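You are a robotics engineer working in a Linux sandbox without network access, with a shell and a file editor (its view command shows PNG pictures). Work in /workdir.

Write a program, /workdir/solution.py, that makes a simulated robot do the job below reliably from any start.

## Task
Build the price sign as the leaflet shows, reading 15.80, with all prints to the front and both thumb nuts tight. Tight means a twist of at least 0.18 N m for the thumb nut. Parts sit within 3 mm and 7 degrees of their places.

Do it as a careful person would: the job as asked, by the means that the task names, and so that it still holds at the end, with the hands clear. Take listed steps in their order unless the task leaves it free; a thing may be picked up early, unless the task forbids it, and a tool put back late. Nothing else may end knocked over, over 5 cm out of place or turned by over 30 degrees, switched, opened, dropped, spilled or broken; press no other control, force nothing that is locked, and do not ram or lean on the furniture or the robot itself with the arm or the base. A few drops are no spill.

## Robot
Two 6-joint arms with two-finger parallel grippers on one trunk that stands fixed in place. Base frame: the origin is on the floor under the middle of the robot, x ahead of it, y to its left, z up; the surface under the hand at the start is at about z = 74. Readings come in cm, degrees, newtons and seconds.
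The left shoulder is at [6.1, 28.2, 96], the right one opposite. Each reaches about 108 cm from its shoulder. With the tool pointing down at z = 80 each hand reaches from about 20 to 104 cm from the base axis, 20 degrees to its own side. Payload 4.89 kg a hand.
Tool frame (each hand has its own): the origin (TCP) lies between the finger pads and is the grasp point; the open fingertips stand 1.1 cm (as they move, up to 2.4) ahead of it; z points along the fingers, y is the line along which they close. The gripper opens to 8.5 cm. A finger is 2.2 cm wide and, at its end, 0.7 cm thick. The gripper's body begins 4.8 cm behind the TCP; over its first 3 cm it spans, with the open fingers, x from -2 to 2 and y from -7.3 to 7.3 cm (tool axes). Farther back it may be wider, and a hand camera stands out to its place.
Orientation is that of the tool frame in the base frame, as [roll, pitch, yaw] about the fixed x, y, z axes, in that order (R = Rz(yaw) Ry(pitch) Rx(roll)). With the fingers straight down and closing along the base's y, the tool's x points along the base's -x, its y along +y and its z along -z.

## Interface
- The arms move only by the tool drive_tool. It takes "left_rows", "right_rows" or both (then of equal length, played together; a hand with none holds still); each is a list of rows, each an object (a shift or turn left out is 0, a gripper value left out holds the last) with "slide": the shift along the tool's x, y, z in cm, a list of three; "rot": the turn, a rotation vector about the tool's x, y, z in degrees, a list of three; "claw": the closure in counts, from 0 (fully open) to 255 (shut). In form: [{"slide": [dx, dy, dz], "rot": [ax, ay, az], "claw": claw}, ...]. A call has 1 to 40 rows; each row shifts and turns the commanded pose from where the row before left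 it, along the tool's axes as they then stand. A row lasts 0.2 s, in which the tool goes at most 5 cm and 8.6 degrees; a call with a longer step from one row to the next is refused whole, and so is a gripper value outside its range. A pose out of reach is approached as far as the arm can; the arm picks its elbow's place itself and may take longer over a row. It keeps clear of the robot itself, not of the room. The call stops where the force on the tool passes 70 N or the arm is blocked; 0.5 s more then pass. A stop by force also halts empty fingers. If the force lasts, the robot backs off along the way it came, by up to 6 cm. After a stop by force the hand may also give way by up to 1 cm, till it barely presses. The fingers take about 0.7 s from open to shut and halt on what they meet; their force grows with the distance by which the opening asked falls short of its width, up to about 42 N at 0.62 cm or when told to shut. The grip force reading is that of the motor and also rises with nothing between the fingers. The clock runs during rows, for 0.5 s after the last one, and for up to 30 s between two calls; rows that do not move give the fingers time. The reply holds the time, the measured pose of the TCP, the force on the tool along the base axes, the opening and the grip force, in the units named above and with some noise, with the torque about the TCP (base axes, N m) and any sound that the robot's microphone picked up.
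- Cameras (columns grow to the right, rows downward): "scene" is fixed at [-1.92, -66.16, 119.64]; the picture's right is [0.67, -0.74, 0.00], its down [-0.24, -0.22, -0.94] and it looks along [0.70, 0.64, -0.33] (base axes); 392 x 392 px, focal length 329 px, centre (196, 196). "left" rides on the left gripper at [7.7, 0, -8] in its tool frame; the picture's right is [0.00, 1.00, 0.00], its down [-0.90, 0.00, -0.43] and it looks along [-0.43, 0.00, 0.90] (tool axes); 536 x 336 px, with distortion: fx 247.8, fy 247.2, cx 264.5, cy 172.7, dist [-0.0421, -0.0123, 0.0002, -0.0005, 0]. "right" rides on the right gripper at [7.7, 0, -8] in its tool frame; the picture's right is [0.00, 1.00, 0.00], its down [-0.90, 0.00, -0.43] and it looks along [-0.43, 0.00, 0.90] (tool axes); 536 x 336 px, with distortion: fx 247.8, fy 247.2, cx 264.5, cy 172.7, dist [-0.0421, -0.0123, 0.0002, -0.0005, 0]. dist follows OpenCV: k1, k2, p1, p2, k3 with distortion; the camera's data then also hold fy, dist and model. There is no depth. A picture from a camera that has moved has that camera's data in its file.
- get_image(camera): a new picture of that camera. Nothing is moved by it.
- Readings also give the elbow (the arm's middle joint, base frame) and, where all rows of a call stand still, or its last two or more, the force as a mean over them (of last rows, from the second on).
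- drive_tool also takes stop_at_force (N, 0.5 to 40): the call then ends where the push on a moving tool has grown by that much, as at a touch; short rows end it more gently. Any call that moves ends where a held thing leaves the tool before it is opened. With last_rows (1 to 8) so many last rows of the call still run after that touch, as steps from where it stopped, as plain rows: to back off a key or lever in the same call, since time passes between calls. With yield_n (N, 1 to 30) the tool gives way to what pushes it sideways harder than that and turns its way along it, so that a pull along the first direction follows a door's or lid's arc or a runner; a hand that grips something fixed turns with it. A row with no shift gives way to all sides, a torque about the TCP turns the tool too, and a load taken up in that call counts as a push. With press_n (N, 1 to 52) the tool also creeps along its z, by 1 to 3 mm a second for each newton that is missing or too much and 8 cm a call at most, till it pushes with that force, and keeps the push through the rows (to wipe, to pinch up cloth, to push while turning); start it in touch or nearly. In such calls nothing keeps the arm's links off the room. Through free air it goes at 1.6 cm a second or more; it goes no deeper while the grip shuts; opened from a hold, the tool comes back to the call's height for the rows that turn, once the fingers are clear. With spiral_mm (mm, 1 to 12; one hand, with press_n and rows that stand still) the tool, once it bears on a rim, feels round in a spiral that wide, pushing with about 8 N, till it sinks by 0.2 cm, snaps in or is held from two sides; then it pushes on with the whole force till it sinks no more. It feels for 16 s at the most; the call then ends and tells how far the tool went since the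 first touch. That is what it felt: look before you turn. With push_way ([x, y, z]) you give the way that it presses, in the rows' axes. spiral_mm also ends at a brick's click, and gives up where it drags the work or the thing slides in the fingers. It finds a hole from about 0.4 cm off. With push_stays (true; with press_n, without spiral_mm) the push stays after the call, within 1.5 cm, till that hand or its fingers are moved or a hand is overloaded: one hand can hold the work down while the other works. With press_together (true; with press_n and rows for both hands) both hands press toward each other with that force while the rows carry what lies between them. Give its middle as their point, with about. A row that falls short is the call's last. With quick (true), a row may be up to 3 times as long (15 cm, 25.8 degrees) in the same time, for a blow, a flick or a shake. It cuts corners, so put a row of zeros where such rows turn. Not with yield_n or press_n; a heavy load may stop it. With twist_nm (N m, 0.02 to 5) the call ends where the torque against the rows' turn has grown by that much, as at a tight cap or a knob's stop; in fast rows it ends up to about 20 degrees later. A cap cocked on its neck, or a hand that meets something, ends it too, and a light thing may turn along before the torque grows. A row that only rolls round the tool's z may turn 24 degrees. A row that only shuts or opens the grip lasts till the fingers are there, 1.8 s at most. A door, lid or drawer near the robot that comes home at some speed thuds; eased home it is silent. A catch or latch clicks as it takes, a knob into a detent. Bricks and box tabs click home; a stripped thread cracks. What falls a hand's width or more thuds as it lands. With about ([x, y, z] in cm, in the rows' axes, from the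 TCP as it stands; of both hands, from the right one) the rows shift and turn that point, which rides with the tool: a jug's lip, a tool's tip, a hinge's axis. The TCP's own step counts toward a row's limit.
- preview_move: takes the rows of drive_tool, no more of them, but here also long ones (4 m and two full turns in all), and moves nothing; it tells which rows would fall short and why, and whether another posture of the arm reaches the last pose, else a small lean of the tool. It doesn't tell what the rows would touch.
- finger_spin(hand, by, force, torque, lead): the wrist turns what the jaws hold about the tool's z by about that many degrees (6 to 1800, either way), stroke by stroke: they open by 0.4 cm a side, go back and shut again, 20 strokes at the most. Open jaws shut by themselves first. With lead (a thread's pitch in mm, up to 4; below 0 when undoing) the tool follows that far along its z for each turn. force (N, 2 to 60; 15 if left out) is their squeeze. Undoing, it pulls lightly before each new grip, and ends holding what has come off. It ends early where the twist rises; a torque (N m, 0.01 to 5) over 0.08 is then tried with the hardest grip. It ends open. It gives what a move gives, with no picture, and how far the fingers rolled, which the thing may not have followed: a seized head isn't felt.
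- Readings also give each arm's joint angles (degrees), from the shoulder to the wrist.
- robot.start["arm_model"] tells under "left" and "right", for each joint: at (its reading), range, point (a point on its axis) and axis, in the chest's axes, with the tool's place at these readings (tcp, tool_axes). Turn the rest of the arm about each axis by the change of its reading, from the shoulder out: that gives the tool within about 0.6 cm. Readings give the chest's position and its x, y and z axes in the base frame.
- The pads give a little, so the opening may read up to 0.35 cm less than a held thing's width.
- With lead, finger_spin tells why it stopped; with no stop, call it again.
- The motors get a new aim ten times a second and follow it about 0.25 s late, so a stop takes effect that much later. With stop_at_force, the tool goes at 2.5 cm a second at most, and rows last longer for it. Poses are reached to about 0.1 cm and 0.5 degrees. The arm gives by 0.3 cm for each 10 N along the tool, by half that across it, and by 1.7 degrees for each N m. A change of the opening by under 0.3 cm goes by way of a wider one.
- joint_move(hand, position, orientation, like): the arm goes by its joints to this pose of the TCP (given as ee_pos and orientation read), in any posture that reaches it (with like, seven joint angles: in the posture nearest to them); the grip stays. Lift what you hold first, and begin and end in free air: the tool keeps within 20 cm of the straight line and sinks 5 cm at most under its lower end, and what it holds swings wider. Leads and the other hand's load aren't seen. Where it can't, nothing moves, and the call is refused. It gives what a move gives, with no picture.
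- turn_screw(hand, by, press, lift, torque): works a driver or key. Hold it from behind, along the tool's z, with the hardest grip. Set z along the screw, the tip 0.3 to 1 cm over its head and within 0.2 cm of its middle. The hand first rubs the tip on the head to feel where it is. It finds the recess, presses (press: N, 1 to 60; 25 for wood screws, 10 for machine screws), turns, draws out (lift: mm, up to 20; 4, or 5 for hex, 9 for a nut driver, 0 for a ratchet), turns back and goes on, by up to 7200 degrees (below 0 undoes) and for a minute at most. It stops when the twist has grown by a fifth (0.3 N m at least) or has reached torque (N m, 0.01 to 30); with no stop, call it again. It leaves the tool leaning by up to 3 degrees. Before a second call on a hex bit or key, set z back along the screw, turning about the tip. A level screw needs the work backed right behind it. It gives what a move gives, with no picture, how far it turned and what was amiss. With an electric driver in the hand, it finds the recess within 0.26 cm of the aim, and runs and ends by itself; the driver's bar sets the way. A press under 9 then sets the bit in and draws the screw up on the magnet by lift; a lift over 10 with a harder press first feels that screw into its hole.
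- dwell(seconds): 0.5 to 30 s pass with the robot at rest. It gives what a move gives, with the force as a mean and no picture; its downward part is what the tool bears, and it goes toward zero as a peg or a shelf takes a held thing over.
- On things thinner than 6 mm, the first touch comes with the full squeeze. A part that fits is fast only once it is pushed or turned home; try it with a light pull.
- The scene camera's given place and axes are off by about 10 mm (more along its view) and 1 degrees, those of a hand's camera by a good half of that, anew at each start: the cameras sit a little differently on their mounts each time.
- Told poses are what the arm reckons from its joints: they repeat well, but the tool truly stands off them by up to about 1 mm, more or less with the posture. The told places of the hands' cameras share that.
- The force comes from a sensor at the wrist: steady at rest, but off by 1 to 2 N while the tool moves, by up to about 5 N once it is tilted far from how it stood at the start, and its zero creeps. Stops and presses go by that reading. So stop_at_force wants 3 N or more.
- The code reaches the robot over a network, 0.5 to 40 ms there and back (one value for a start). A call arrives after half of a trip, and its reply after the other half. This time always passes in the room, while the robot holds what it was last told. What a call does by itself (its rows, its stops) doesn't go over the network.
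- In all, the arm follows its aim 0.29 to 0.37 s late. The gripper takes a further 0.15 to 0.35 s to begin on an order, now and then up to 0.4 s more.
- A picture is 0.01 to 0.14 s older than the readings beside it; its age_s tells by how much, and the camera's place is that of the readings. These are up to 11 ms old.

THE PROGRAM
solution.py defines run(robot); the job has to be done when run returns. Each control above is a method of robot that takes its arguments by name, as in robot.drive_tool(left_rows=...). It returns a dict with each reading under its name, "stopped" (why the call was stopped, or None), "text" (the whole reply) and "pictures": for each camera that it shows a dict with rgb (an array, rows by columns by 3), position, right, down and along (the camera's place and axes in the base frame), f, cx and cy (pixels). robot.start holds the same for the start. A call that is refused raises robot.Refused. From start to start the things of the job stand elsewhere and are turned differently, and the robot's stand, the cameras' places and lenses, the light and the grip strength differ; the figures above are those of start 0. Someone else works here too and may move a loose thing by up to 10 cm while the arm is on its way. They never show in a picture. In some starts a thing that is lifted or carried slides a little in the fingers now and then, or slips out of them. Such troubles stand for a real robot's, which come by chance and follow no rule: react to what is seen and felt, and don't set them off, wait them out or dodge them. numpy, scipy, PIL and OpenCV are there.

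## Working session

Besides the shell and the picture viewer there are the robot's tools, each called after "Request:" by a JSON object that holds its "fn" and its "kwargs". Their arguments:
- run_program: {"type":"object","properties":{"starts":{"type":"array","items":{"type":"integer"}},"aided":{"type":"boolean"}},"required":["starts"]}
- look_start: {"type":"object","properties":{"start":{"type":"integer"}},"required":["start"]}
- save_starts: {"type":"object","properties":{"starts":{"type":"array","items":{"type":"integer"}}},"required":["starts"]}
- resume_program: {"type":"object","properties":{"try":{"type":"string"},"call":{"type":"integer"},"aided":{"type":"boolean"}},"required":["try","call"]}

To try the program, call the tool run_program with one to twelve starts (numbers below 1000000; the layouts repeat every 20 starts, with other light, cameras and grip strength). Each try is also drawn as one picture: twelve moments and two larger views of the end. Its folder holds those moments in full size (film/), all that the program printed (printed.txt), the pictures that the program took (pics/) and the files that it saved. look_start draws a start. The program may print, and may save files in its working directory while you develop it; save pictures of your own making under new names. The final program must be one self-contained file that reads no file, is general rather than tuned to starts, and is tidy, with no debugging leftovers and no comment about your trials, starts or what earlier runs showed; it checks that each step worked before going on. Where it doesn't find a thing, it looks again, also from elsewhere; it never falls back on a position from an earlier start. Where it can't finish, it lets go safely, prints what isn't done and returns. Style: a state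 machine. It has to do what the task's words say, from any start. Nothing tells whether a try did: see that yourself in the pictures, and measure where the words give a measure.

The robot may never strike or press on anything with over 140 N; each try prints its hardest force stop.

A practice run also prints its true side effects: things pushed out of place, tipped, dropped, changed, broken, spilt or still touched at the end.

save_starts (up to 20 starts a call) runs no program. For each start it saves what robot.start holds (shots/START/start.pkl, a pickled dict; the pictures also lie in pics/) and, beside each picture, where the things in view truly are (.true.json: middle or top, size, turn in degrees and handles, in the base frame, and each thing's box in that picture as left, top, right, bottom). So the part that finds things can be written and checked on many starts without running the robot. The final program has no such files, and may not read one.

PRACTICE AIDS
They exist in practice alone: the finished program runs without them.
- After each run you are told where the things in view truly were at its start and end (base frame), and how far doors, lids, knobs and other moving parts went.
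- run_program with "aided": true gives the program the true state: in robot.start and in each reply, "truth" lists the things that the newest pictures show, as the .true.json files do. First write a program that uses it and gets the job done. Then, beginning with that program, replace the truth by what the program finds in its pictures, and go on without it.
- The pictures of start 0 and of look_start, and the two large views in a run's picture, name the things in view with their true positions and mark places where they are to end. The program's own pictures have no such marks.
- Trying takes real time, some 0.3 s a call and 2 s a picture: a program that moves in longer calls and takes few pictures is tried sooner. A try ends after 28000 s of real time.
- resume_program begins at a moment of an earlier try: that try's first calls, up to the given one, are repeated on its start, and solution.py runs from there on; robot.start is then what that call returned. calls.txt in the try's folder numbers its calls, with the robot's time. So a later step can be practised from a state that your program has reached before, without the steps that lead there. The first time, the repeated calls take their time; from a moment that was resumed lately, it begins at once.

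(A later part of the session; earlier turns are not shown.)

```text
TRACED 921 bar at [41.2 24.1 75.1] tilt 2 True err [-0.2  -0.09 -0.19] tilt 90
grasp: the fingers did not close on the bar
TRACED 951 bar at [41.5 24.  75.1] tilt 3 True err [-0.19 -0.04 -0.16] tilt 90
grasp: the fingers did not close on the bar
TRACED 979 bar at [41.8 24.1 74.4] tilt 25 True err [-0.27 -0.07  0.46] tilt 90
TRACED 996 bar at [44.6 19.  75. ] tilt 2 True err [-0.2   0.01 -0.1 ] tilt 90
grasp: the fingers did not close on the bar
TRACED 1025 bar at [45.  19.1 74.7] tilt 43 True err [-0.28 -0.08  0.15] tilt 90
TRACED 1042 bar at [47.6 14.7 74.7] tilt 43 True err [-0.31 -0.02  0.17] tilt 90
TRACED 1059 bar at [50.4 10.  74.7] tilt 45 True err [-0.36 -0.09  0.18] tilt 90
TRACED 1076 bar at [53.1  4.9 75. ] tilt 2 True err [-0.15  0.1  -0.08] tilt 90
grasp: the fingers did not close on the bar
TRACED 1104 bar at [53.3  5.1 75. ] tilt 2 True err [-0.22 -0.15 -0.13] tilt 90
TRACED 1134 bar at [41.2 32.8 75. ] tilt 2 True err [-0.21  0.02 -0.1 ] tilt 90
grasp: the fingers did not close on the bar
Not done; still to be fitted: bar, board, rail, nut, nut, star
step 8 calls 1147 pictures 239 real 1359 own 254 clock 2024.5

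start 215: the program ran to its end; ended at 1463 s after 765 calls; force stops 0; side effects: none; picture: runs/038_start215/film.png
truly, at the start (base frame, cm): sign base middle [57.1, 7.7, 76.2], turned -81.0 degrees; number one tile middle [36.9, 29.4, 78.3], turned -112.0 degrees; number five tile middle [64.0, 33.4, 78.3], turned -92.0 degrees; decimal point tile middle [34.4, 23.2, 78.3], turned -112.0 degrees; number eight tile middle [64.8, 53.2, 78.3], turned -92.0 degrees; number zero tile middle [39.4, 35.5, 78.3], turned -112.0 degrees; unit tile middle [64.6, 46.6, 78.3], turned -92.0 degrees; grooved post middle [47.9, -29.2, 84.0], turned -53.0 degrees; grooved post middle [52.1, -34.8, 84.0], turned 127.0 degrees; middle bar middle [36.5, 3.5, 74.7], turned -84.0 degrees; name board middle [73.1, -24.6, 78.4], turned -71.0 degrees; top rail middle [73.4, 8.1, 75.3], turned 66.0 degrees; offer star middle [77.6, 37.6, 79.2], turned -75.0 degrees; thumb nut middle [43.0, -1.3, 74.8], turned -33.0 degrees; thumb nut middle [53.9, -11.9, 74.8], turned -166.0 degrees; number six tile middle [41.8, 41.6, 78.3], turned -112.0 degrees
truly, at the end (base frame, cm): sign base middle [57.1, 7.7, 76.2], turned -81.0 degrees; number one tile middle [55.5, 17.4, 79.1], turned -81.0 degrees; number five tile middle [56.1, 13.4, 79.1], turned -82.0 degrees; decimal point tile middle [56.6, 10.3, 79.1], turned -81.0 degrees; number eight tile middle [57.1, 7.1, 79.1], turned -81.0 degrees; number zero tile middle [57.8, 3.0, 79.1], turned -81.0 degrees; unit tile middle [58.5, -1.4, 79.1], turned -81.0 degrees; grooved post middle [55.0, 20.8, 84.8], turned -83.0 degrees; grooved post middle [59.1, -5.5, 84.8], turned 97.0 degrees; middle bar middle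 [57.1, 7.7, 83.5], turned -81.0 degrees; name board middle [57.0, 7.7, 87.8], turned -81.0 degrees; top rail middle [57.0, 7.8, 92.9], turned -81.0 degrees; offer star middle [57.1, 7.8, 97.2], turned -81.0 degrees; thumb nut middle [55.0, 20.8, 93.6], turned -125.0 degrees; thumb nut middle [59.1, -5.5, 93.6], turned -150.0 degrees; number six tile middle [41.8, 41.6, 78.3], turned -112.0 degrees
HEARD 292 carry post ['heard: thud']
DROP 292 post
TRACED 330 post at [ 55.  -22.   83.1] tilt 1 True err [0.01 0.03 0.12] tilt 0
HEARD 376 carry bar ['heard: thud']
DROP 376 bar
TRACED 394 bar at [45.3  5.1 74.6] tilt 0 True err [-0.09 -0.05  0.06] tilt 0
HEARD 548 carry rail ['heard: thud']
DROP 548 rail
TRACED 566 rail at [76.2  7.  75.2] tilt 90 True err [ 0.02 -0.01  0.01] tilt 90
TRACED 600 rail at [ 49.3 -19.1  75.3] tilt 0 True err [ 0.05 -0.06  0.03] tilt 0
EVENT 644 approach nut above: nut  err 2.58 9.65 0.00 yaw 0.0 tilt 0 [74.0, 75.6] open 4.91
approach: the nut is not where it was
The sign is built, and both nuts are tight.
step 14 calls 765 pictures 155 real 1168 own 100 clock 1463.2

start 216: the program ran to its end; ended at 1272 s after 650 calls; force stops 0; side effects: none; picture: runs/038_start216/film.png
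truly, at the start (base frame, cm): sign base middle [63.5, 4.0, 76.2], turned -92.0 degrees; number one tile middle [38.9, 27.9, 78.3], turned -111.0 degrees; number five tile middle [60.8, 27.9, 78.3], turned -87.0 degrees; decimal point tile middle [36.6, 21.8, 78.3], turned -111.0 degrees; number eight tile middle [59.8, 47.6, 78.3], turned -87.0 degrees; number zero tile middle [41.2, 34.1, 78.3], turned -111.0 degrees; unit tile middle [60.2, 41.0, 78.3], turned -87.0 degrees; grooved post middle [48.6, -26.3, 84.0], turned -95.0 degrees; grooved post middle [48.0, -33.3, 84.0], turned 85.0 degrees; middle bar middle [43.3, 2.8, 74.7], turned 27.0 degrees; name board middle [66.6, -29.0, 78.4], turned -83.0 degrees; top rail middle [73.4, 10.5, 75.3], turned 94.0 degrees; offer star middle [74.1, 31.9, 79.2], turned -104.0 degrees; thumb nut middle [37.0, -7.7, 74.8], turned 57.0 degrees; thumb nut middle [47.2, -19.4, 74.8], turned 47.0 degrees; number six tile middle [43.6, 40.3, 78.3], turned -111.0 degrees
truly, at the end (base frame, cm): sign base middle [63.5, 4.0, 76.2], turned -92.0 degrees; number one tile middle [63.9, 13.9, 79.1], turned -92.0 degrees; number five tile middle [63.7, 9.7, 79.1], turned -93.0 degrees; decimal point tile middle [63.5, 6.6, 79.1], turned -92.0 degrees; number eight tile middle [63.4, 3.3, 79.1], turned -92.0 degrees; number zero tile middle [63.3, -0.8, 79.1], turned -92.0 degrees; unit tile middle [63.1, -5.2, 79.1], turned -92.0 degrees; grooved post middle [64.0, 17.3, 84.8], turned -94.0 degrees; grooved post middle [62.9, -9.3, 84.8], turned 85.0 degrees; middle bar middle [63.5, 4.0, 83.5], turned 88.0 degrees; name board middle [63.5, 4.0, 87.8], turned -92.0 degrees; top rail middle [63.5, 4.1, 92.9], turned 88.0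 degrees; offer star middle [63.5, 4.1, 97.2], turned -92.0 degrees; thumb nut middle [64.0, 17.3, 93.6], turned 57.0 degrees; thumb nut middle [62.9, -9.3, 93.6], turned 12.0 degrees; number six tile middle [43.6, 40.3, 78.3], turned -111.0 degrees
HEARD 109 carry 5 ['heard: thud']
DROP 109 5
TRACED 127 5 at [62.8 16.4 81.8] tilt 0 True err [-0.09 -0.06  0.09] tilt 0
DROP 221 0
TRACED 239 0 at [50.6 19.5 77.5] tilt 0 True err [-0.03  0.02  0.02] tilt 0
EVENT 443 grasp board lifted: board held err 0.08 -0.00 -0.45 yaw -0.1 tilt 0 [77.3, 84.6] open 0.4
EVENT 446 carry board carried: board held err 0.04 0.06 -0.83 yaw 0.1 tilt 0 [96.9, 104.2] open 0.4
The sign is built, and both nuts are tight.
step 14 calls 650 pictures 132 real 968 own 73 clock 1271.6

start 217: the program ran to its end; ended at 1872 s after 1000 calls; force stops 0; side effects: none; picture: runs/038_start217/film.png
truly, at the start (base frame, cm): sign base middle [47.5, 4.5, 76.2], turned 177.0 degrees; number one tile middle [51.1, 25.1, 78.3], turned -62.0 degrees; number five tile middle [69.0, 16.8, 78.3], turned -90.0 degrees; decimal point tile middle [54.2, 19.3, 78.3], turned -62.0 degrees; number eight tile middle [68.9, 36.6, 78.3], turned -90.0 degrees; number zero tile middle [48.1, 31.0, 78.3], turned -62.0 degrees; unit tile middle [69.0, 30.0, 78.3], turned -90.0 degrees; grooved post middle [58.6, -33.8, 84.0], turned -80.0 degrees; grooved post middle [59.8, -40.7, 84.0], turned 100.0 degrees; middle bar middle [43.7, -17.6, 74.7], turned 96.0 degrees; name board middle [82.8, -30.4, 78.4], turned -94.0 degrees; top rail middle [77.3, -1.8, 75.3], turned 62.0 degrees; offer star middle [79.1, 30.0, 79.2], turned -105.0 degrees; thumb nut middle [61.7, -20.8, 74.8], turned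 -107.0 degrees; thumb nut middle [65.0, -27.1, 74.8], turned -46.0 degrees; number three tile middle [69.0, 23.4, 78.3], turned -90.0 degrees
truly, at the end (base frame, cm): sign base middle [47.5, 4.5, 76.2], turned 177.0 degrees; number one tile middle [57.3, 4.0, 79.1], turned 177.0 degrees; number five tile middle [53.3, 4.3, 79.1], turned 176.0 degrees; decimal point tile middle [50.0, 4.4, 79.1], turned 177.0 degrees; number eight tile middle [46.9, 4.5, 79.1], turned 177.0 degrees; number zero tile middle [42.8, 4.8, 79.1], turned 177.0 degrees; unit tile middle [38.3, 4.9, 79.1], turned 177.0 degrees; grooved post middle [60.8, 3.9, 84.8], turned 176.0 degrees; grooved post middle [34.2, 5.1, 84.8], turned -5.0 degrees; middle bar middle [47.5, 4.5, 83.5], turned 177.0 degrees; name board middle [47.5, 4.5, 87.8], turned 177.0 degrees; top rail middle [47.6, 4.4, 92.9], turned -3.0 degrees; offer star middle [47.5, 4.4, 97.2], turned 177.0 degrees; thumb nut middle [60.8, 3.9, 93.6], turned -154.0 degrees; thumb nut middle [34.2, 5.1, 93.6], turned -86.0 degrees; number six tile middle [45.0, 36.8, 78.3], turned -62.0 degrees
EVENT 50 inventory  inventory: tile rack  err -1.51 -19.39 0.00 yaw 27.7 tilt 0 [74.0, 76.0] open 8.53
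inventory: not found: tile rack
EVENT 101 grasp 1 lifted: 1 held err -1.43 -0.14 -0.01 yaw 0.3 tilt 0 [77.8, 84.8] open 0.81
HEARD 103 carry 1 ['heard: thud']
DROP 103 1
TRACED 121 1 at [49.6 11.4 74.4] tilt 90 False err [-0.05  0.02 -0.  ] tilt 90
TRACED 152 1 at [ 56.  -12.1  74.4] tilt 90 False err [ 0.03  0.05 -0.  ] tilt 90
TRACED 189 1 at [ 52.9 -12.1  77.5] tilt 180 True err [0.08 0.1  0.04] tilt 180
TRACED 226 1 at [ 56.1 -12.   75.7] tilt 90 True err [-0.07  0.02  0.02] tilt 90
TRACED 260 1 at [ 53.  -21.   77.5] tilt 0 True err [-0.08 -0.    0.02] tilt 0
approach: the tile rack is not where it was
DROP 346 .
TRACED 380 . at [50.8  7.4 79.2] tilt 1 True err [-0.03  0.14 -0.08] tilt 0
TRACED 411 . at [41.  18.1 77.5] tilt 0 True err [0.01 0.07 0.02] tilt 0
HEARD 452 carry 8 ['heard: thud']
DROP 452 8
TRACED 476 8 at [47.8  5.7 79.2] tilt 4 True err [ 0.02  0.28 -0.06] tilt 0
DROP 608 post
TRACED 626 post at [ 47.2 -40.7  75. ] tilt 90 True err [-0.02 -0.02  0.  ] tilt 90
TRACED 657 post at [ 71.  -35.9  83.3] tilt 2 True err [ 0.01 -0.12 -0.07] tilt 0
grasp: the fingers did not close on the bar
find: the bar is not where it was
The sign is built, and both nuts are tight.
step 14 calls 1000 pictures 202 real 1341 own 136 clock 1871.5

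start 218: the program ran to its end; ended at 1658 s after 921 calls; force stops 0; side effects: none; picture: runs/038_start218/film.png
truly, at the start (base frame, cm): sign base middle [55.8, 0.8, 76.2], turned -97.0 degrees; number one tile middle [36.7, 24.8, 78.3], turned -90.0 degrees; number five tile middle [61.9, 30.0, 78.3], turned -96.0 degrees; decimal point tile middle [36.6, 18.2, 78.3], turned -90.0 degrees; number eight tile middle [63.9, 49.7, 78.3], turned -96.0 degrees; number zero tile middle [36.7, 31.4, 78.3], turned -90.0 degrees; unit tile middle [63.3, 43.1, 78.3], turned -96.0 degrees; grooved post middle [41.1, -30.2, 84.0], turned -114.0 degrees; grooved post middle [38.3, -36.6, 84.0], turned 66.0 degrees; middle bar middle [38.2, -8.5, 74.7], turned -89.0 degrees; name board middle [70.6, -19.3, 78.4], turned -114.0 degrees; top rail middle [71.3, 8.2, 75.3], turned -115.0 degrees; offer star middle [72.7, 31.4, 79.2], turned -109.0 degrees; thumb nut middle [45.4, -13.2, 74.8], turned 164.0 degrees; thumb nut middle [46.4, -18.8, 74.8], turned 150.0 degrees; number three tile middle [62.6, 36.6, 78.3], turned -96.0 degrees
truly, at the end (base frame, cm): sign base middle [55.8, 0.8, 76.2], turned -97.0 degrees; number one tile middle [57.0, 10.6, 79.1], turned -97.0 degrees; number five tile middle [56.5, 6.5, 79.1], turned -97.0 degrees; decimal point tile middle [56.1, 3.3, 79.1], turned -97.0 degrees; number eight tile middle [55.7, 0.1, 79.1], turned -97.0 degrees; number zero tile middle [55.2, -3.9, 79.1], turned -97.0 degrees; unit tile middle [54.8, -8.3, 79.1], turned -97.0 degrees; grooved post middle [57.4, 13.9, 84.8], turned -98.0 degrees; grooved post middle [54.3, -12.4, 84.8], turned 81.0 degrees; middle bar middle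 [55.8, 0.7, 83.5], turned -97.0 degrees; name board middle [55.8, 0.8, 87.8], turned -97.0 degrees; top rail middle [55.9, 0.8, 92.9], turned 83.0 degrees; offer star middle [55.9, 0.7, 97.2], turned -96.0 degrees; thumb nut middle [57.4, 13.9, 93.6], turned -146.0 degrees; thumb nut middle [54.3, -12.4, 93.6], turned -155.0 degrees; number six tile middle [37.1, 38.8, 78.3], turned -91.0 degrees
DROP 107 5
TRACED 125 5 at [66.9 32.8 75.5] tilt 70 True err [ 0.12 -0.06  0.06] tilt 70
TRACED 160 5 at [50.3 36.  77.5] tilt 0 True err [0.03 0.02 0.  ] tilt 0
DROP 269 0
examine: the 0 was not found
examine: the 0 was not found
TRACED 417 0 at [36.7 33.2 78.7] tilt 39 True err [-0.08  0.28 -0.22] tilt 39
EVENT 426 rescue 0 lifted: 6  err -0.82 0.33 -0.05 yaw -0.9 tilt 0 [74.8, 81.8] open 0.88
TRACED 445 0 at [50.1 36.3 77.5] tilt 0 True err [-0.06 -0.02  0.  ] tilt 0
DROP 484 unit
TRACED 502 unit at [58.7 20.6 76.1] tilt 90 True err [-0.01  0.04  0.02] tilt 90
TRACED 537 unit at [50.1 35.9 77.5] tilt 0 True err [ 0.03 -0.03  0.  ] tilt 0
The sign is built, and both nuts are tight.
step 14 calls 921 pictures 195 real 1248 own 117 clock 1658.2

start 219: the program ran to its end; ended at 1602 s after 827 calls; force stops 0; side effects: none; picture: runs/038_start219/film.png
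truly, at the start (base frame, cm): sign base middle [60.3, 0.9, 76.2], turned -87.0 degrees; number one tile middle [49.9, 30.3, 78.3], turned -114.0 degrees; number five tile middle [65.7, 22.5, 78.3], turned -85.0 degrees; decimal point tile middle [47.3, 24.3, 78.3], turned -114.0 degrees; number eight tile middle [63.8, 42.2, 78.3], turned -85.0 degrees; number zero tile middle [52.6, 36.4, 78.3], turned -114.0 degrees; unit tile middle [64.5, 35.6, 78.3], turned -85.0 degrees; grooved post middle [55.2, -38.0, 84.0], turned -116.0 degrees; grooved post middle [52.1, -44.2, 84.0], turned 64.0 degrees; middle bar middle [37.5, -8.4, 74.7], turned -17.0 degrees; name board middle [73.7, -33.9, 78.4], turned -97.0 degrees; top rail middle [72.0, -0.7, 75.3], turned -95.0 degrees; offer star middle [73.3, 31.6, 79.2], turned -105.0 degrees; thumb nut middle [35.3, -22.6, 74.8], turned 26.0 degrees; thumb nut middle [41.8, -20.2, 74.8], turned -69.0 degrees; number six tile middle [55.2, 42.4, 78.3], turned -114.0 degrees
truly, at the end (base frame, cm): sign base middle [60.4, 1.0, 76.2], turned -88.0 degrees; number one tile middle [60.3, 10.8, 79.1], turned -88.0 degrees; number five tile middle [60.5, 6.8, 79.1], turned -88.0 degrees; decimal point tile middle [60.6, 3.5, 79.1], turned -88.0 degrees; number eight tile middle [60.7, 0.4, 79.1], turned -88.0 degrees; number zero tile middle [60.6, -3.8, 79.1], turned -88.0 degrees; unit tile middle [60.8, -8.3, 79.1], turned -88.0 degrees; grooved post middle [59.9, 14.2, 84.8], turned -90.0 degrees; grooved post middle [61.0, -12.3, 84.8], turned 90.0 degrees; middle bar middle [60.4, 1.0, 83.5], turned 93.0 degrees; name board middle [60.5, 1.0, 87.8], turned -88.0 degrees; top rail middle [60.5, 1.1, 92.9], turned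 -88.0 degrees; offer star middle [60.5, 1.0, 97.2], turned -88.0 degrees; thumb nut middle [61.0, -12.3, 93.6], turned 79.0 degrees; thumb nut middle [59.9, 14.2, 93.6], turned -20.0 degrees; number six tile middle [55.2, 42.4, 78.3], turned -114.0 degrees
DROP 81 1
TRACED 99 1 at [53.6 22.  74.4] tilt 90 False err [ 0.03 -0.01 -0.  ] tilt 90
TRACED 130 1 at [41.1  9.2 77.5] tilt 180 True err [ 0.02 -0.05  0.04] tilt 180
TRACED 158 1 at [41.   6.1 75.7] tilt 90 True err [-0.03 -0.01  0.02] tilt 90
TRACED 187 1 at [41.   6.  77.5] tilt 0 True err [-0.03  0.04  0.  ] tilt 0
DROP 258 .
TRACED 276 . at [50.  16.  74.4] tilt 90 False err [ 0.06 -0.02 -0.  ] tilt 91
rescue: the left arm was stopped: stopped in row 17 (left hand): the force on the tool changed by as much as was asked; the commanded pose now lies on the row's line, as far along as the tool got
TRACED 302 . at [50.1 16.  74.4] tilt 90 False err [ 0.04 -0.01 -0.  ] tilt 91
TRACED 335 . at [41.2  9.  77.5] tilt 0 True err [-0.02 -0.04  0.  ] tilt 0
EVENT 339 approach . above: 1  err 0.05 0.47 0.00 yaw -0.9 tilt 7 [75.6, 82.6] open 3.15
EVENT 339 approach . above: 5  err -0.05 0.47 0.00 yaw -0.9 tilt 7 [75.6, 82.6] open 3.15
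HEARD 522 carry bar ['heard: thud']
DROP 522 bar
TRACED 540 bar at [48.2  1.7 74.6] tilt 0 True err [-0.01 -0.04  0.06] tilt 0
EVENT 544 approach bar above: .  err 0.05 0.33 0.00 yaw -0.5 tilt 7 [75.6, 82.6] open 4.16
EVENT 544 approach bar above: 8  err -0.05 0.29 0.00 yaw -0.5 tilt 7 [75.6, 82.6] open 4.16
The sign is built, and both nuts are tight.
step 14 calls 827 pictures 164 real 1203 own 113 clock 1601.6

start 220: the program ran to its end; ended at 1569 s after 780 calls; force stops 0; side effects: none; picture: runs/038_start220/film.png
truly, at the start (base frame, cm): sign base middle [70.8, -1.8, 76.2], turned -88.0 degrees; number one tile middle [55.7, 26.4, 78.3], turned -75.0 degrees; number five tile middle [73.9, 18.9, 78.3], turned -91.0 degrees; decimal point tile middle [57.5, 20.0, 78.3], turned -75.0 degrees; number eight tile middle [74.4, 38.6, 78.3], turned -91.0 degrees; number zero tile middle [54.0, 32.8, 78.3], turned -75.0 degrees; unit tile middle [74.3, 32.0, 78.3], turned -91.0 degrees; grooved post middle [65.4, -35.3, 84.0], turned -103.0 degrees; grooved post middle [63.9, -42.2, 84.0], turned 77.0 degrees; middle bar middle [54.1, -4.4, 74.7], turned 111.0 degrees; name board middle [84.3, -31.1, 78.4], turned -87.0 degrees; top rail middle [80.1, 5.6, 75.3], turned -88.0 degrees; offer star middle [86.4, 24.2, 79.2], turned -97.0 degrees; thumb nut middle [54.8, -20.9, 74.8], turned -142.0 degrees; thumb nut middle [76.8, -21.3, 74.8], turned -175.0 degrees; number six tile middle [52.2, 39.1, 78.3], turned -75.0 degrees
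truly, at the end (base frame, cm): sign base middle [70.8, -1.8, 76.2], turned -88.0 degrees; number one tile middle [70.3, 8.1, 79.1], turned -88.0 degrees; number five tile middle [70.5, 4.0, 79.1], turned -88.0 degrees; decimal point tile middle [70.6, 0.8, 79.1], turned -88.0 degrees; number eight tile middle [70.8, -2.4, 79.1], turned -88.0 degrees; number zero tile middle [70.9, -6.5, 79.1], turned -88.0 degrees; unit tile middle [71.2, -11.0, 79.1], turned -88.0 degrees; grooved post middle [70.2, 11.5, 84.8], turned -89.0 degrees; grooved post middle [71.3, -15.1, 84.8], turned 90.0 degrees; middle bar middle [70.7, -1.8, 83.5], turned 92.0 degrees; name board middle [70.8, -1.8, 87.8], turned -88.0 degrees; top rail middle [70.7, -1.8, 92.9], turned -88.0 degrees; offer star middle [70.7, -1.8, 97.2], turned -87.0 degrees; thumb nut middle [71.3, -15.1, 93.6], turned -102.0 degrees; thumb nut middle [70.2, 11.5, 93.6], turned 100.0 degrees; number six tile middle [52.2, 39.1, 78.3], turned -75.0 degrees
HEARD 214 carry 0 ['heard: thud']
DROP 214 0
TRACED 232 0 at [60.7  8.3 74.4] tilt 90 False err [ 0.06 -0.04 -0.  ] tilt 90
TRACED 262 0 at [ 47.1 -36.   74.4] tilt 90 False err [-0.03 -0.01 -0.  ] tilt 90
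TRACED 292 0 at [ 47.  -35.9  77.5] tilt 180 True err [0.   0.04 0.04] tilt 180
TRACED 325 0 at [ 47.  -35.9  75.7] tilt 90 True err [0.01 0.06 0.02] tilt 90
TRACED 364 0 at [ 43.9 -27.1  77.5] tilt 0 True err [0.05 0.1  0.02] tilt 0
EVENT 660 insert rail inserted: rail held err -0.07 0.03 -0.25 yaw 0.2 tilt 0 [91.6, 94.2] open 2.4
The sign is built, and both nuts are tight.
step 14 calls 780 pictures 151 real 1187 own 94 clock 1569.3

start 221: the program ran to its end; ended at 1022 s after 699 calls; force stops 0; side effects: none; picture: runs/038_start221/film.png
truly, at the start (base frame, cm): sign base middle [64.1, -3.5, 76.2], turned -92.0 degrees; number one tile middle [45.8, 21.0, 78.3], turned -106.0 degrees; number five tile middle [64.2, 25.4, 78.3], turned -106.0 degrees; decimal point tile middle [44.0, 14.6, 78.3], turned -106.0 degrees; number eight tile middle [69.5, 44.5, 78.3], turned -106.0 degrees; number zero tile middle [47.6, 27.3, 78.3], turned -106.0 degrees; unit tile middle [67.8, 38.1, 78.3], turned -106.0 degrees; grooved post middle [54.9, -35.1, 84.0], turned -79.0 degrees; grooved post middle [56.3, -42.0, 84.0], turned 101.0 degrees; middle bar middle [49.5, -3.8, 74.7], turned 104.0 degrees; name board middle [69.7, -34.5, 78.4], turned -99.0 degrees; top rail middle [77.2, 6.2, 75.3], turned 111.0 degrees; offer star middle [80.4, 32.4, 79.2], turned -60.0 degrees; thumb nut middle [50.8, -21.9, 74.8], turned -37.0 degrees; thumb nut middle [60.8, -26.9, 74.8], turned -116.0 degrees; number six tile middle [49.4, 33.7, 78.3], turned -106.0 degrees
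truly, at the end (base frame, cm): sign base middle [64.1, -3.5, 76.2], turned -92.0 degrees; number one tile middle [64.5, 5.5, 79.4], turned -92.0 degrees; number five tile middle [64.3, 1.6, 79.4], turned -92.0 degrees; decimal point tile middle [64.2, -1.2, 79.2], turned -92.0 degrees; number eight tile middle [64.1, -4.2, 79.1], turned -92.0 degrees; number zero tile middle [63.9, -8.3, 79.1], turned -92.0 degrees; unit tile middle [63.8, -12.7, 79.1], turned -92.0 degrees; grooved post middle [64.7, 9.8, 84.8], turned -92.0 degrees; grooved post middle [63.6, -16.8, 84.8], turned 88.0 degrees; middle bar middle [49.5, -3.7, 74.7], turned 105.0 degrees; name board middle [69.7, -34.5, 78.4], turned -99.0 degrees; top rail middle [77.2, 6.2, 75.3], turned 111.0 degrees; offer star middle [80.4, 32.4, 79.2], turned -60.0 degrees; thumb nut middle [50.8, -21.9, 74.8], turned -37.0 degrees; thumb nut middle [60.8, -26.9, 74.8], turned -116.0 degrees; number six tile middle [49.4, 33.7, 78.3], turned -106.0 degrees
DROP 82 1
TRACED 100 1 at [45.8 21.  78.2] tilt 0 True err [-0.09 -0.02  0.06] tilt 0
HEARD 287 carry post ['heard: thud']
DROP 287 post
TRACED 305 post at [64.5  4.9 85.3] tilt 44 True err [ 0.03 -0.04  0.07] tilt 44
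EVENT 315 rescue post lifted: 1  err 0.84 0.04 0.30 yaw 0.1 tilt 20 [75.6, 83.3] open 1.99
EVENT 315 rescue post lifted: 5  err 0.74 -0.01 0.30 yaw 0.1 tilt 15 [75.6, 83.3] open 1.99
EVENT 315 rescue post lifted: .  err 0.44 -0.00 0.10 yaw 0.1 tilt 9 [75.6, 82.8] open 1.99
TRACED 336 post at [ 41.  -14.9  83.2] tilt 0 True err [0.04 0.02 0.  ] tilt 0
EVENT 383 insert post inserted: .  err 0.38 0.03 0.10 yaw 0.1 tilt 8 [75.6, 82.8] open 1.99
EVENT 427 insert bar inserted: 5  err 0.82 -0.06 0.40 yaw 0.0 tilt 15 [75.6, 83.3] open 1.81
EVENT 561 insert bar inserted: 5  err 0.72 -0.06 0.30 yaw 0.0 tilt 13 [75.6, 83.2] open 1.81
verify: the bar does not sit right
EVENT 583 grasp bar lifted: .  err 0.25 -0.06 0.07 yaw -0.1 tilt 6 [75.6, 82.7] open 1.81
EVENT 583 grasp bar lifted: bar held err -0.08 0.05 0.28 yaw -0.1 tilt 1 [95.5, 97.5] open 1.81
carry: the base is not where it was
carry: the base is not where it was
carry: the base is not where it was
carry: the base is not where it was
carry: the base is not where it was
carry: the base is not where it was
carry: the base is not where it was
carry: the base is not where it was
carry: the base is not where it was
carry: the base is not where it was
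carry: the base is not where it was
carry: the base is not where it was
Not done; still to be fitted: bar, board, rail, nut, nut, star
step 8 calls 699 pictures 144 real 792 own 84 clock 1021.7

start 224: the program ran to its end; ended at 2076 s after 1111 calls; force stops 0; side effects: none; picture: runs/038_start224/film.png
truly, at the start (base frame, cm): sign base middle [46.3, -9.8, 76.2], turned 110.0 degrees; number one tile middle [65.4, 31.9, 78.3], turned -71.0 degrees; number five tile middle [80.2, 23.6, 78.3], turned -75.0 degrees; decimal point tile middle [67.5, 25.6, 78.3], turned -71.0 degrees; number eight tile middle [75.2, 42.8, 78.3], turned -75.0 degrees; number zero tile middle [63.3, 38.2, 78.3], turned -71.0 degrees; unit tile middle [77.0, 36.4, 78.3], turned -75.0 degrees; grooved post middle [70.6, -34.3, 84.0], turned -117.0 degrees; grooved post middle [67.4, -40.5, 84.0], turned 63.0 degrees; middle bar middle [61.7, 12.3, 74.7], turned 167.0 degrees; name board middle [90.1, -29.9, 78.4], turned -83.0 degrees; top rail middle [79.2, 2.5, 75.3], turned -167.0 degrees; offer star middle [88.4, 26.9, 79.2], turned -76.0 degrees; thumb nut middle [69.9, -7.8, 74.8], turned -25.0 degrees; thumb nut middle [71.3, -14.4, 74.8], turned -53.0 degrees; number six tile middle [61.1, 44.4, 78.3], turned -71.0 degrees
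truly, at the end (base frame, cm): sign base middle [46.3, -9.8, 76.2], turned 110.0 degrees; number one tile middle [49.8, -19.1, 79.1], turned 110.0 degrees; number five tile middle [48.4, -15.2, 79.1], turned 109.0 degrees; decimal point tile middle [47.2, -12.2, 79.1], turned 110.0 degrees; number eight tile middle [46.1, -9.2, 79.1], turned 110.0 degrees; number zero tile middle [44.7, -5.4, 79.1], turned 110.0 degrees; unit tile middle [43.2, -1.2, 79.1], turned 110.0 degrees; grooved post middle [50.9, -22.3, 84.8], turned 108.0 degrees; grooved post middle [41.8, 2.6, 84.8], turned -72.0 degrees; middle bar middle [46.3, -9.9, 83.5], turned 110.0 degrees; name board middle [46.3, -9.8, 87.8], turned 110.0 degrees; top rail middle [46.3, -9.7, 92.9], turned 111.0 degrees; offer star middle [46.3, -9.8, 97.2], turned 111.0 degrees; thumb nut middle [41.8, 2.6, 93.6], turned -33.0 degrees; thumb nut middle [50.9, -22.3, 93.6], turned 27.0 degrees
HEARD 109 carry 5 ['heard: thud']
DROP 109 5
TRACED 127 5 at [69.4  6.2 74.4] tilt 90 False err [ 0.    0.07 -0.  ] tilt 90
TRACED 156 5 at [49.9 29.9 77.5] tilt 180 True err [-0.03  0.06  0.04] tilt 180
TRACED 186 5 at [49.9 30.  75.7] tilt 90 True err [-0.04  0.    0.02] tilt 90
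TRACED 215 5 at [50.1 29.9 77.5] tilt 0 True err [0.03 0.03 0.  ] tilt 0
HEARD 255 carry . ['heard: thud']
DROP 255 .
TRACED 279 . at [49.1 -8.4 78.9] tilt 0 True err [0.06 0.11 0.17] tilt 0
DROP 321 8
TRACED 339 8 at [67.  19.2 74.4] tilt 90 False err [ 0.04  0.   -0.  ] tilt 90
TRACED 369 8 at [50.1 30.  77.5] tilt 180 True err [ 0.04 -0.02  0.04] tilt 180
TRACED 398 8 at [50.  30.  75.7] tilt 90 True err [-0.   -0.01  0.02] tilt 90
TRACED 431 8 at [50.1 29.9 77.5] tilt 0 True err [-0.06  0.08  0.02] tilt 0
HEARD 474 carry 0 ['heard: thud']
DROP 474 0
TRACED 492 0 at [58.  25.8 77.5] tilt 0 True err [-0.    0.1   0.02] tilt 0
HEARD 762 carry rail ['heard: thud']
DROP 762 rail
TRACED 780 rail at [79.1  2.6 75.3] tilt 0 True err [ 0.01 -0.04  0.03] tilt 0
HEARD 837 carry nut ['heard: thud']
DROP 837 nut
TRACED 855 nut at [60.  -7.6 75. ] tilt 42 True err [0.02 0.06 0.04] tilt 42
TRACED 882 nut at [62.   6.  74.8] tilt 0 True err [-0.11  0.05  0.  ] tilt 0
HEARD 935 carry nut ['heard: thud']
DROP 935 nut
examine: the nut was not found
TRACED 1012 nut at [92.3 -3.2 74.8] tilt 0 True err [-0.05  0.12  0.  ] tilt 0
TRACED 1042 nut at [77.  -3.  74.8] tilt 0 True err [-0.02  0.14  0.  ] tilt 0
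EVENT 1078 verify nut verify: post  err 0.05 -0.36 -0.00 yaw -1.3 tilt 0 [75.6, 94.0] open 4.0
EVENT 1078 verify nut verify: nut  err -0.38 0.18 0.00 yaw 0.0 tilt 0 [92.8, 94.4] open 4.0
The sign is built, and both nuts are tight.
step 14 calls 1111 pictures 225 real 1513 own 148 clock 2075.9

start 226: the program ran to its end; ended at 1462 s after 962 calls; force stops 0; side effects: none; picture: runs/038_start226/film.png
truly, at the start (base frame, cm): sign base middle [63.0, 4.1, 76.2], turned -82.0 degrees; number one tile middle [44.9, 34.4, 78.3], turned -115.0 degrees; number five tile middle [59.7, 29.5, 78.3], turned -106.0 degrees; decimal point tile middle [42.1, 28.5, 78.3], turned -115.0 degrees; number eight tile middle [65.2, 48.5, 78.3], turned -106.0 degrees; number zero tile middle [47.7, 40.4, 78.3], turned -115.0 degrees; unit tile middle [63.4, 42.2, 78.3], turned -106.0 degrees; grooved post middle [39.2, -19.5, 84.0], turned -84.0 degrees; grooved post middle [39.9, -26.5, 84.0], turned 96.0 degrees; middle bar middle [43.8, 3.9, 74.7], turned 138.0 degrees; name board middle [73.2, -31.0, 78.4], turned -105.0 degrees; top rail middle [76.1, 12.4, 75.3], turned -83.0 degrees; offer star middle [76.7, 36.5, 79.2], turned -57.0 degrees; thumb nut middle [55.8, -22.5, 74.8], turned 48.0 degrees; thumb nut middle [56.5, -16.7, 74.8], turned -71.0 degrees; number six tile middle [50.5, 46.4, 78.3], turned -115.0 degrees
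truly, at the end (base frame, cm): sign base middle [63.0, 4.1, 76.2], turned -82.0 degrees; number one tile middle [61.5, 13.9, 79.1], turned -82.0 degrees; number five tile middle [62.1, 9.9, 79.1], turned -82.0 degrees; decimal point tile middle [61.2, 4.4, 76.4], turned -12.0 degrees; number eight tile middle [65.2, 48.5, 78.3], turned -106.0 degrees; number zero tile middle [47.7, 40.4, 78.3], turned -115.0 degrees; unit tile middle [63.4, 42.2, 78.3], turned -106.0 degrees; grooved post middle [39.2, -19.5, 84.0], turned -84.0 degrees; grooved post middle [39.9, -26.5, 84.0], turned 96.0 degrees; middle bar middle [42.8, -3.7, 74.7], turned 125.0 degrees; name board middle [73.2, -31.0, 78.4], turned -105.0 degrees; top rail middle [76.1, 12.4, 75.3], turned -83.0 degrees; offer star middle [76.7, 36.5, 79.2], turned -57.0 degrees; thumb nut middle [55.8, -22.5, 74.8], turned 48.0 degrees; thumb nut middle [56.5, -16.7, 74.8], turned -71.0 degrees; number six tile middle [50.5, 46.4, 78.3], turned -115.0 degrees
inventory: not found: leaflet, post rack
inventory: not found: nut, nut
inventory: not found: post rack
HEARD 174 carry 5 ['heard: thud']
DROP 174 5
TRACED 192 5 at [52.4 25.9 74.1] tilt 90 True err [-0.08 -0.1   0.29] tilt 90
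TRACED 233 5 at [47.2 15.1 77.1] tilt 0 True err [-0.02 -0.04  0.42] tilt 0
EVENT 243 grasp 5 lifted: bar  err 4.87 -3.73 0.00 yaw -0.8 tilt 0 [74.0, 75.4] open 0.93
EVENT 243 grasp 5 lifted: 5 held err 0.03 0.04 0.33 yaw -1.0 tilt 0 [76.9, 83.9] open 0.93
HEARD 273 carry . ['heard: thud']
DROP 273 .
TRACED 307 . at [61.1  9.1 78.8] tilt 0 False err [-0.48 -0.38  0.33] tilt 0
rescue: the fingers did not close on the .
examine: the . was not found
examine: the . was not found
TRACED 480 . at [60.5 -4.6 75.1] tilt 92 False err [0.72 8.96 1.34] tilt 90
examine: the . was not found
examine: the . was not found
examine: the . was not found
TRACED 663 . at [66.9  1.1 74.8] tilt 84 False err [-5.67  3.28  1.62] tilt 90
drag: no hand has a free way to the .
TRACED 705 . at [66.4  3.5 75.5] tilt 91 False err [-5.24  0.87  0.89] tilt 90
rescue: the fingers did not close on the .
TRACED 754 . at [66.5  3.5 75.4] tilt 91 False err [-5.28  0.86  1.03] tilt 90
rescue: the fingers did not close on the .
TRACED 804 . at [66.4  3.5 75.6] tilt 90 False err [-5.21  0.87  0.84] tilt 90
rescue: the fingers did not close on the .
TRACED 853 . at [66.4  3.5 75.5] tilt 90 False err [-5.24  0.86  0.91] tilt 90
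rescue: the fingers did not close on the .
TRACED 902 . at [66.5  3.5 75.4] tilt 91 False err [-5.27  0.86  1.01] tilt 90
rescue: the fingers did not close on the .
TRACED 951 . at [66.5  3.5 75.4] tilt 91 False err [-5.26  0.86  0.97] tilt 90
rescue: the fingers did not close on the .
Not done; still to be fitted: ., 8, 0, unit, post, post, bar, board, rail, nut, nut, star
step 2 calls 962 pictures 238 real 1151 own 318 clock 1461.9
```

```bash
cd /workdir && ls && wc -l src/* && cat final.sh build.sh
```

```text
build.sh
drops.py
final.sh
lib0.py
pics
runs
shots
solution.py
src
start0
tools
v
x1.py
x2.py
x3.py
    82 src/a_geom.py
   176 src/b_vision.py
   197 src/c_fit.py
   101 src/d_parts.py
   387 src/e_arm.py
   123 src/f_map.py
   293 src/g_scene.py
   215 src/h_stray.py
   149 src/k_pinch.py
   594 src/m_job.py
   279 src/n_rescue.py
    28 src/p_end.py
   153 src/z_dev.py
  2777 total
#!/bin/bash
# final.sh: the program without the development lines -> solution.py
cd /workdir; python tools/strip.py > solution.py && python tools/lint2.py solution.py && python -c "import ast;ast.parse(open('solution.py').read())" && wc solution.py
#!/bin/bash
# build.sh [resume-state] [stop-expression] [extra file]
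cd /workdir
{ cat src/[a-w]_*.py; cat src/z_dev.py; [ -n "$3" ] && cat $3
echo "RESUME = '$1'"; echo "STOP = lambda job: ${2:-False}"; echo "DUMP = ('choose', 'carry', 'insert', 'recover', 'verify', 'tighten', 'put_back', 'search', 'inventory', 'grasp', 'rescue', 'examine', 'set_down', 'hand_over', 'drag', 'offer', 'part_hands')"; } > solution.py
python tools/lint2.py solution.py | grep UNDEF; python -c "import ast;ast.parse(open('solution.py').read())"
```

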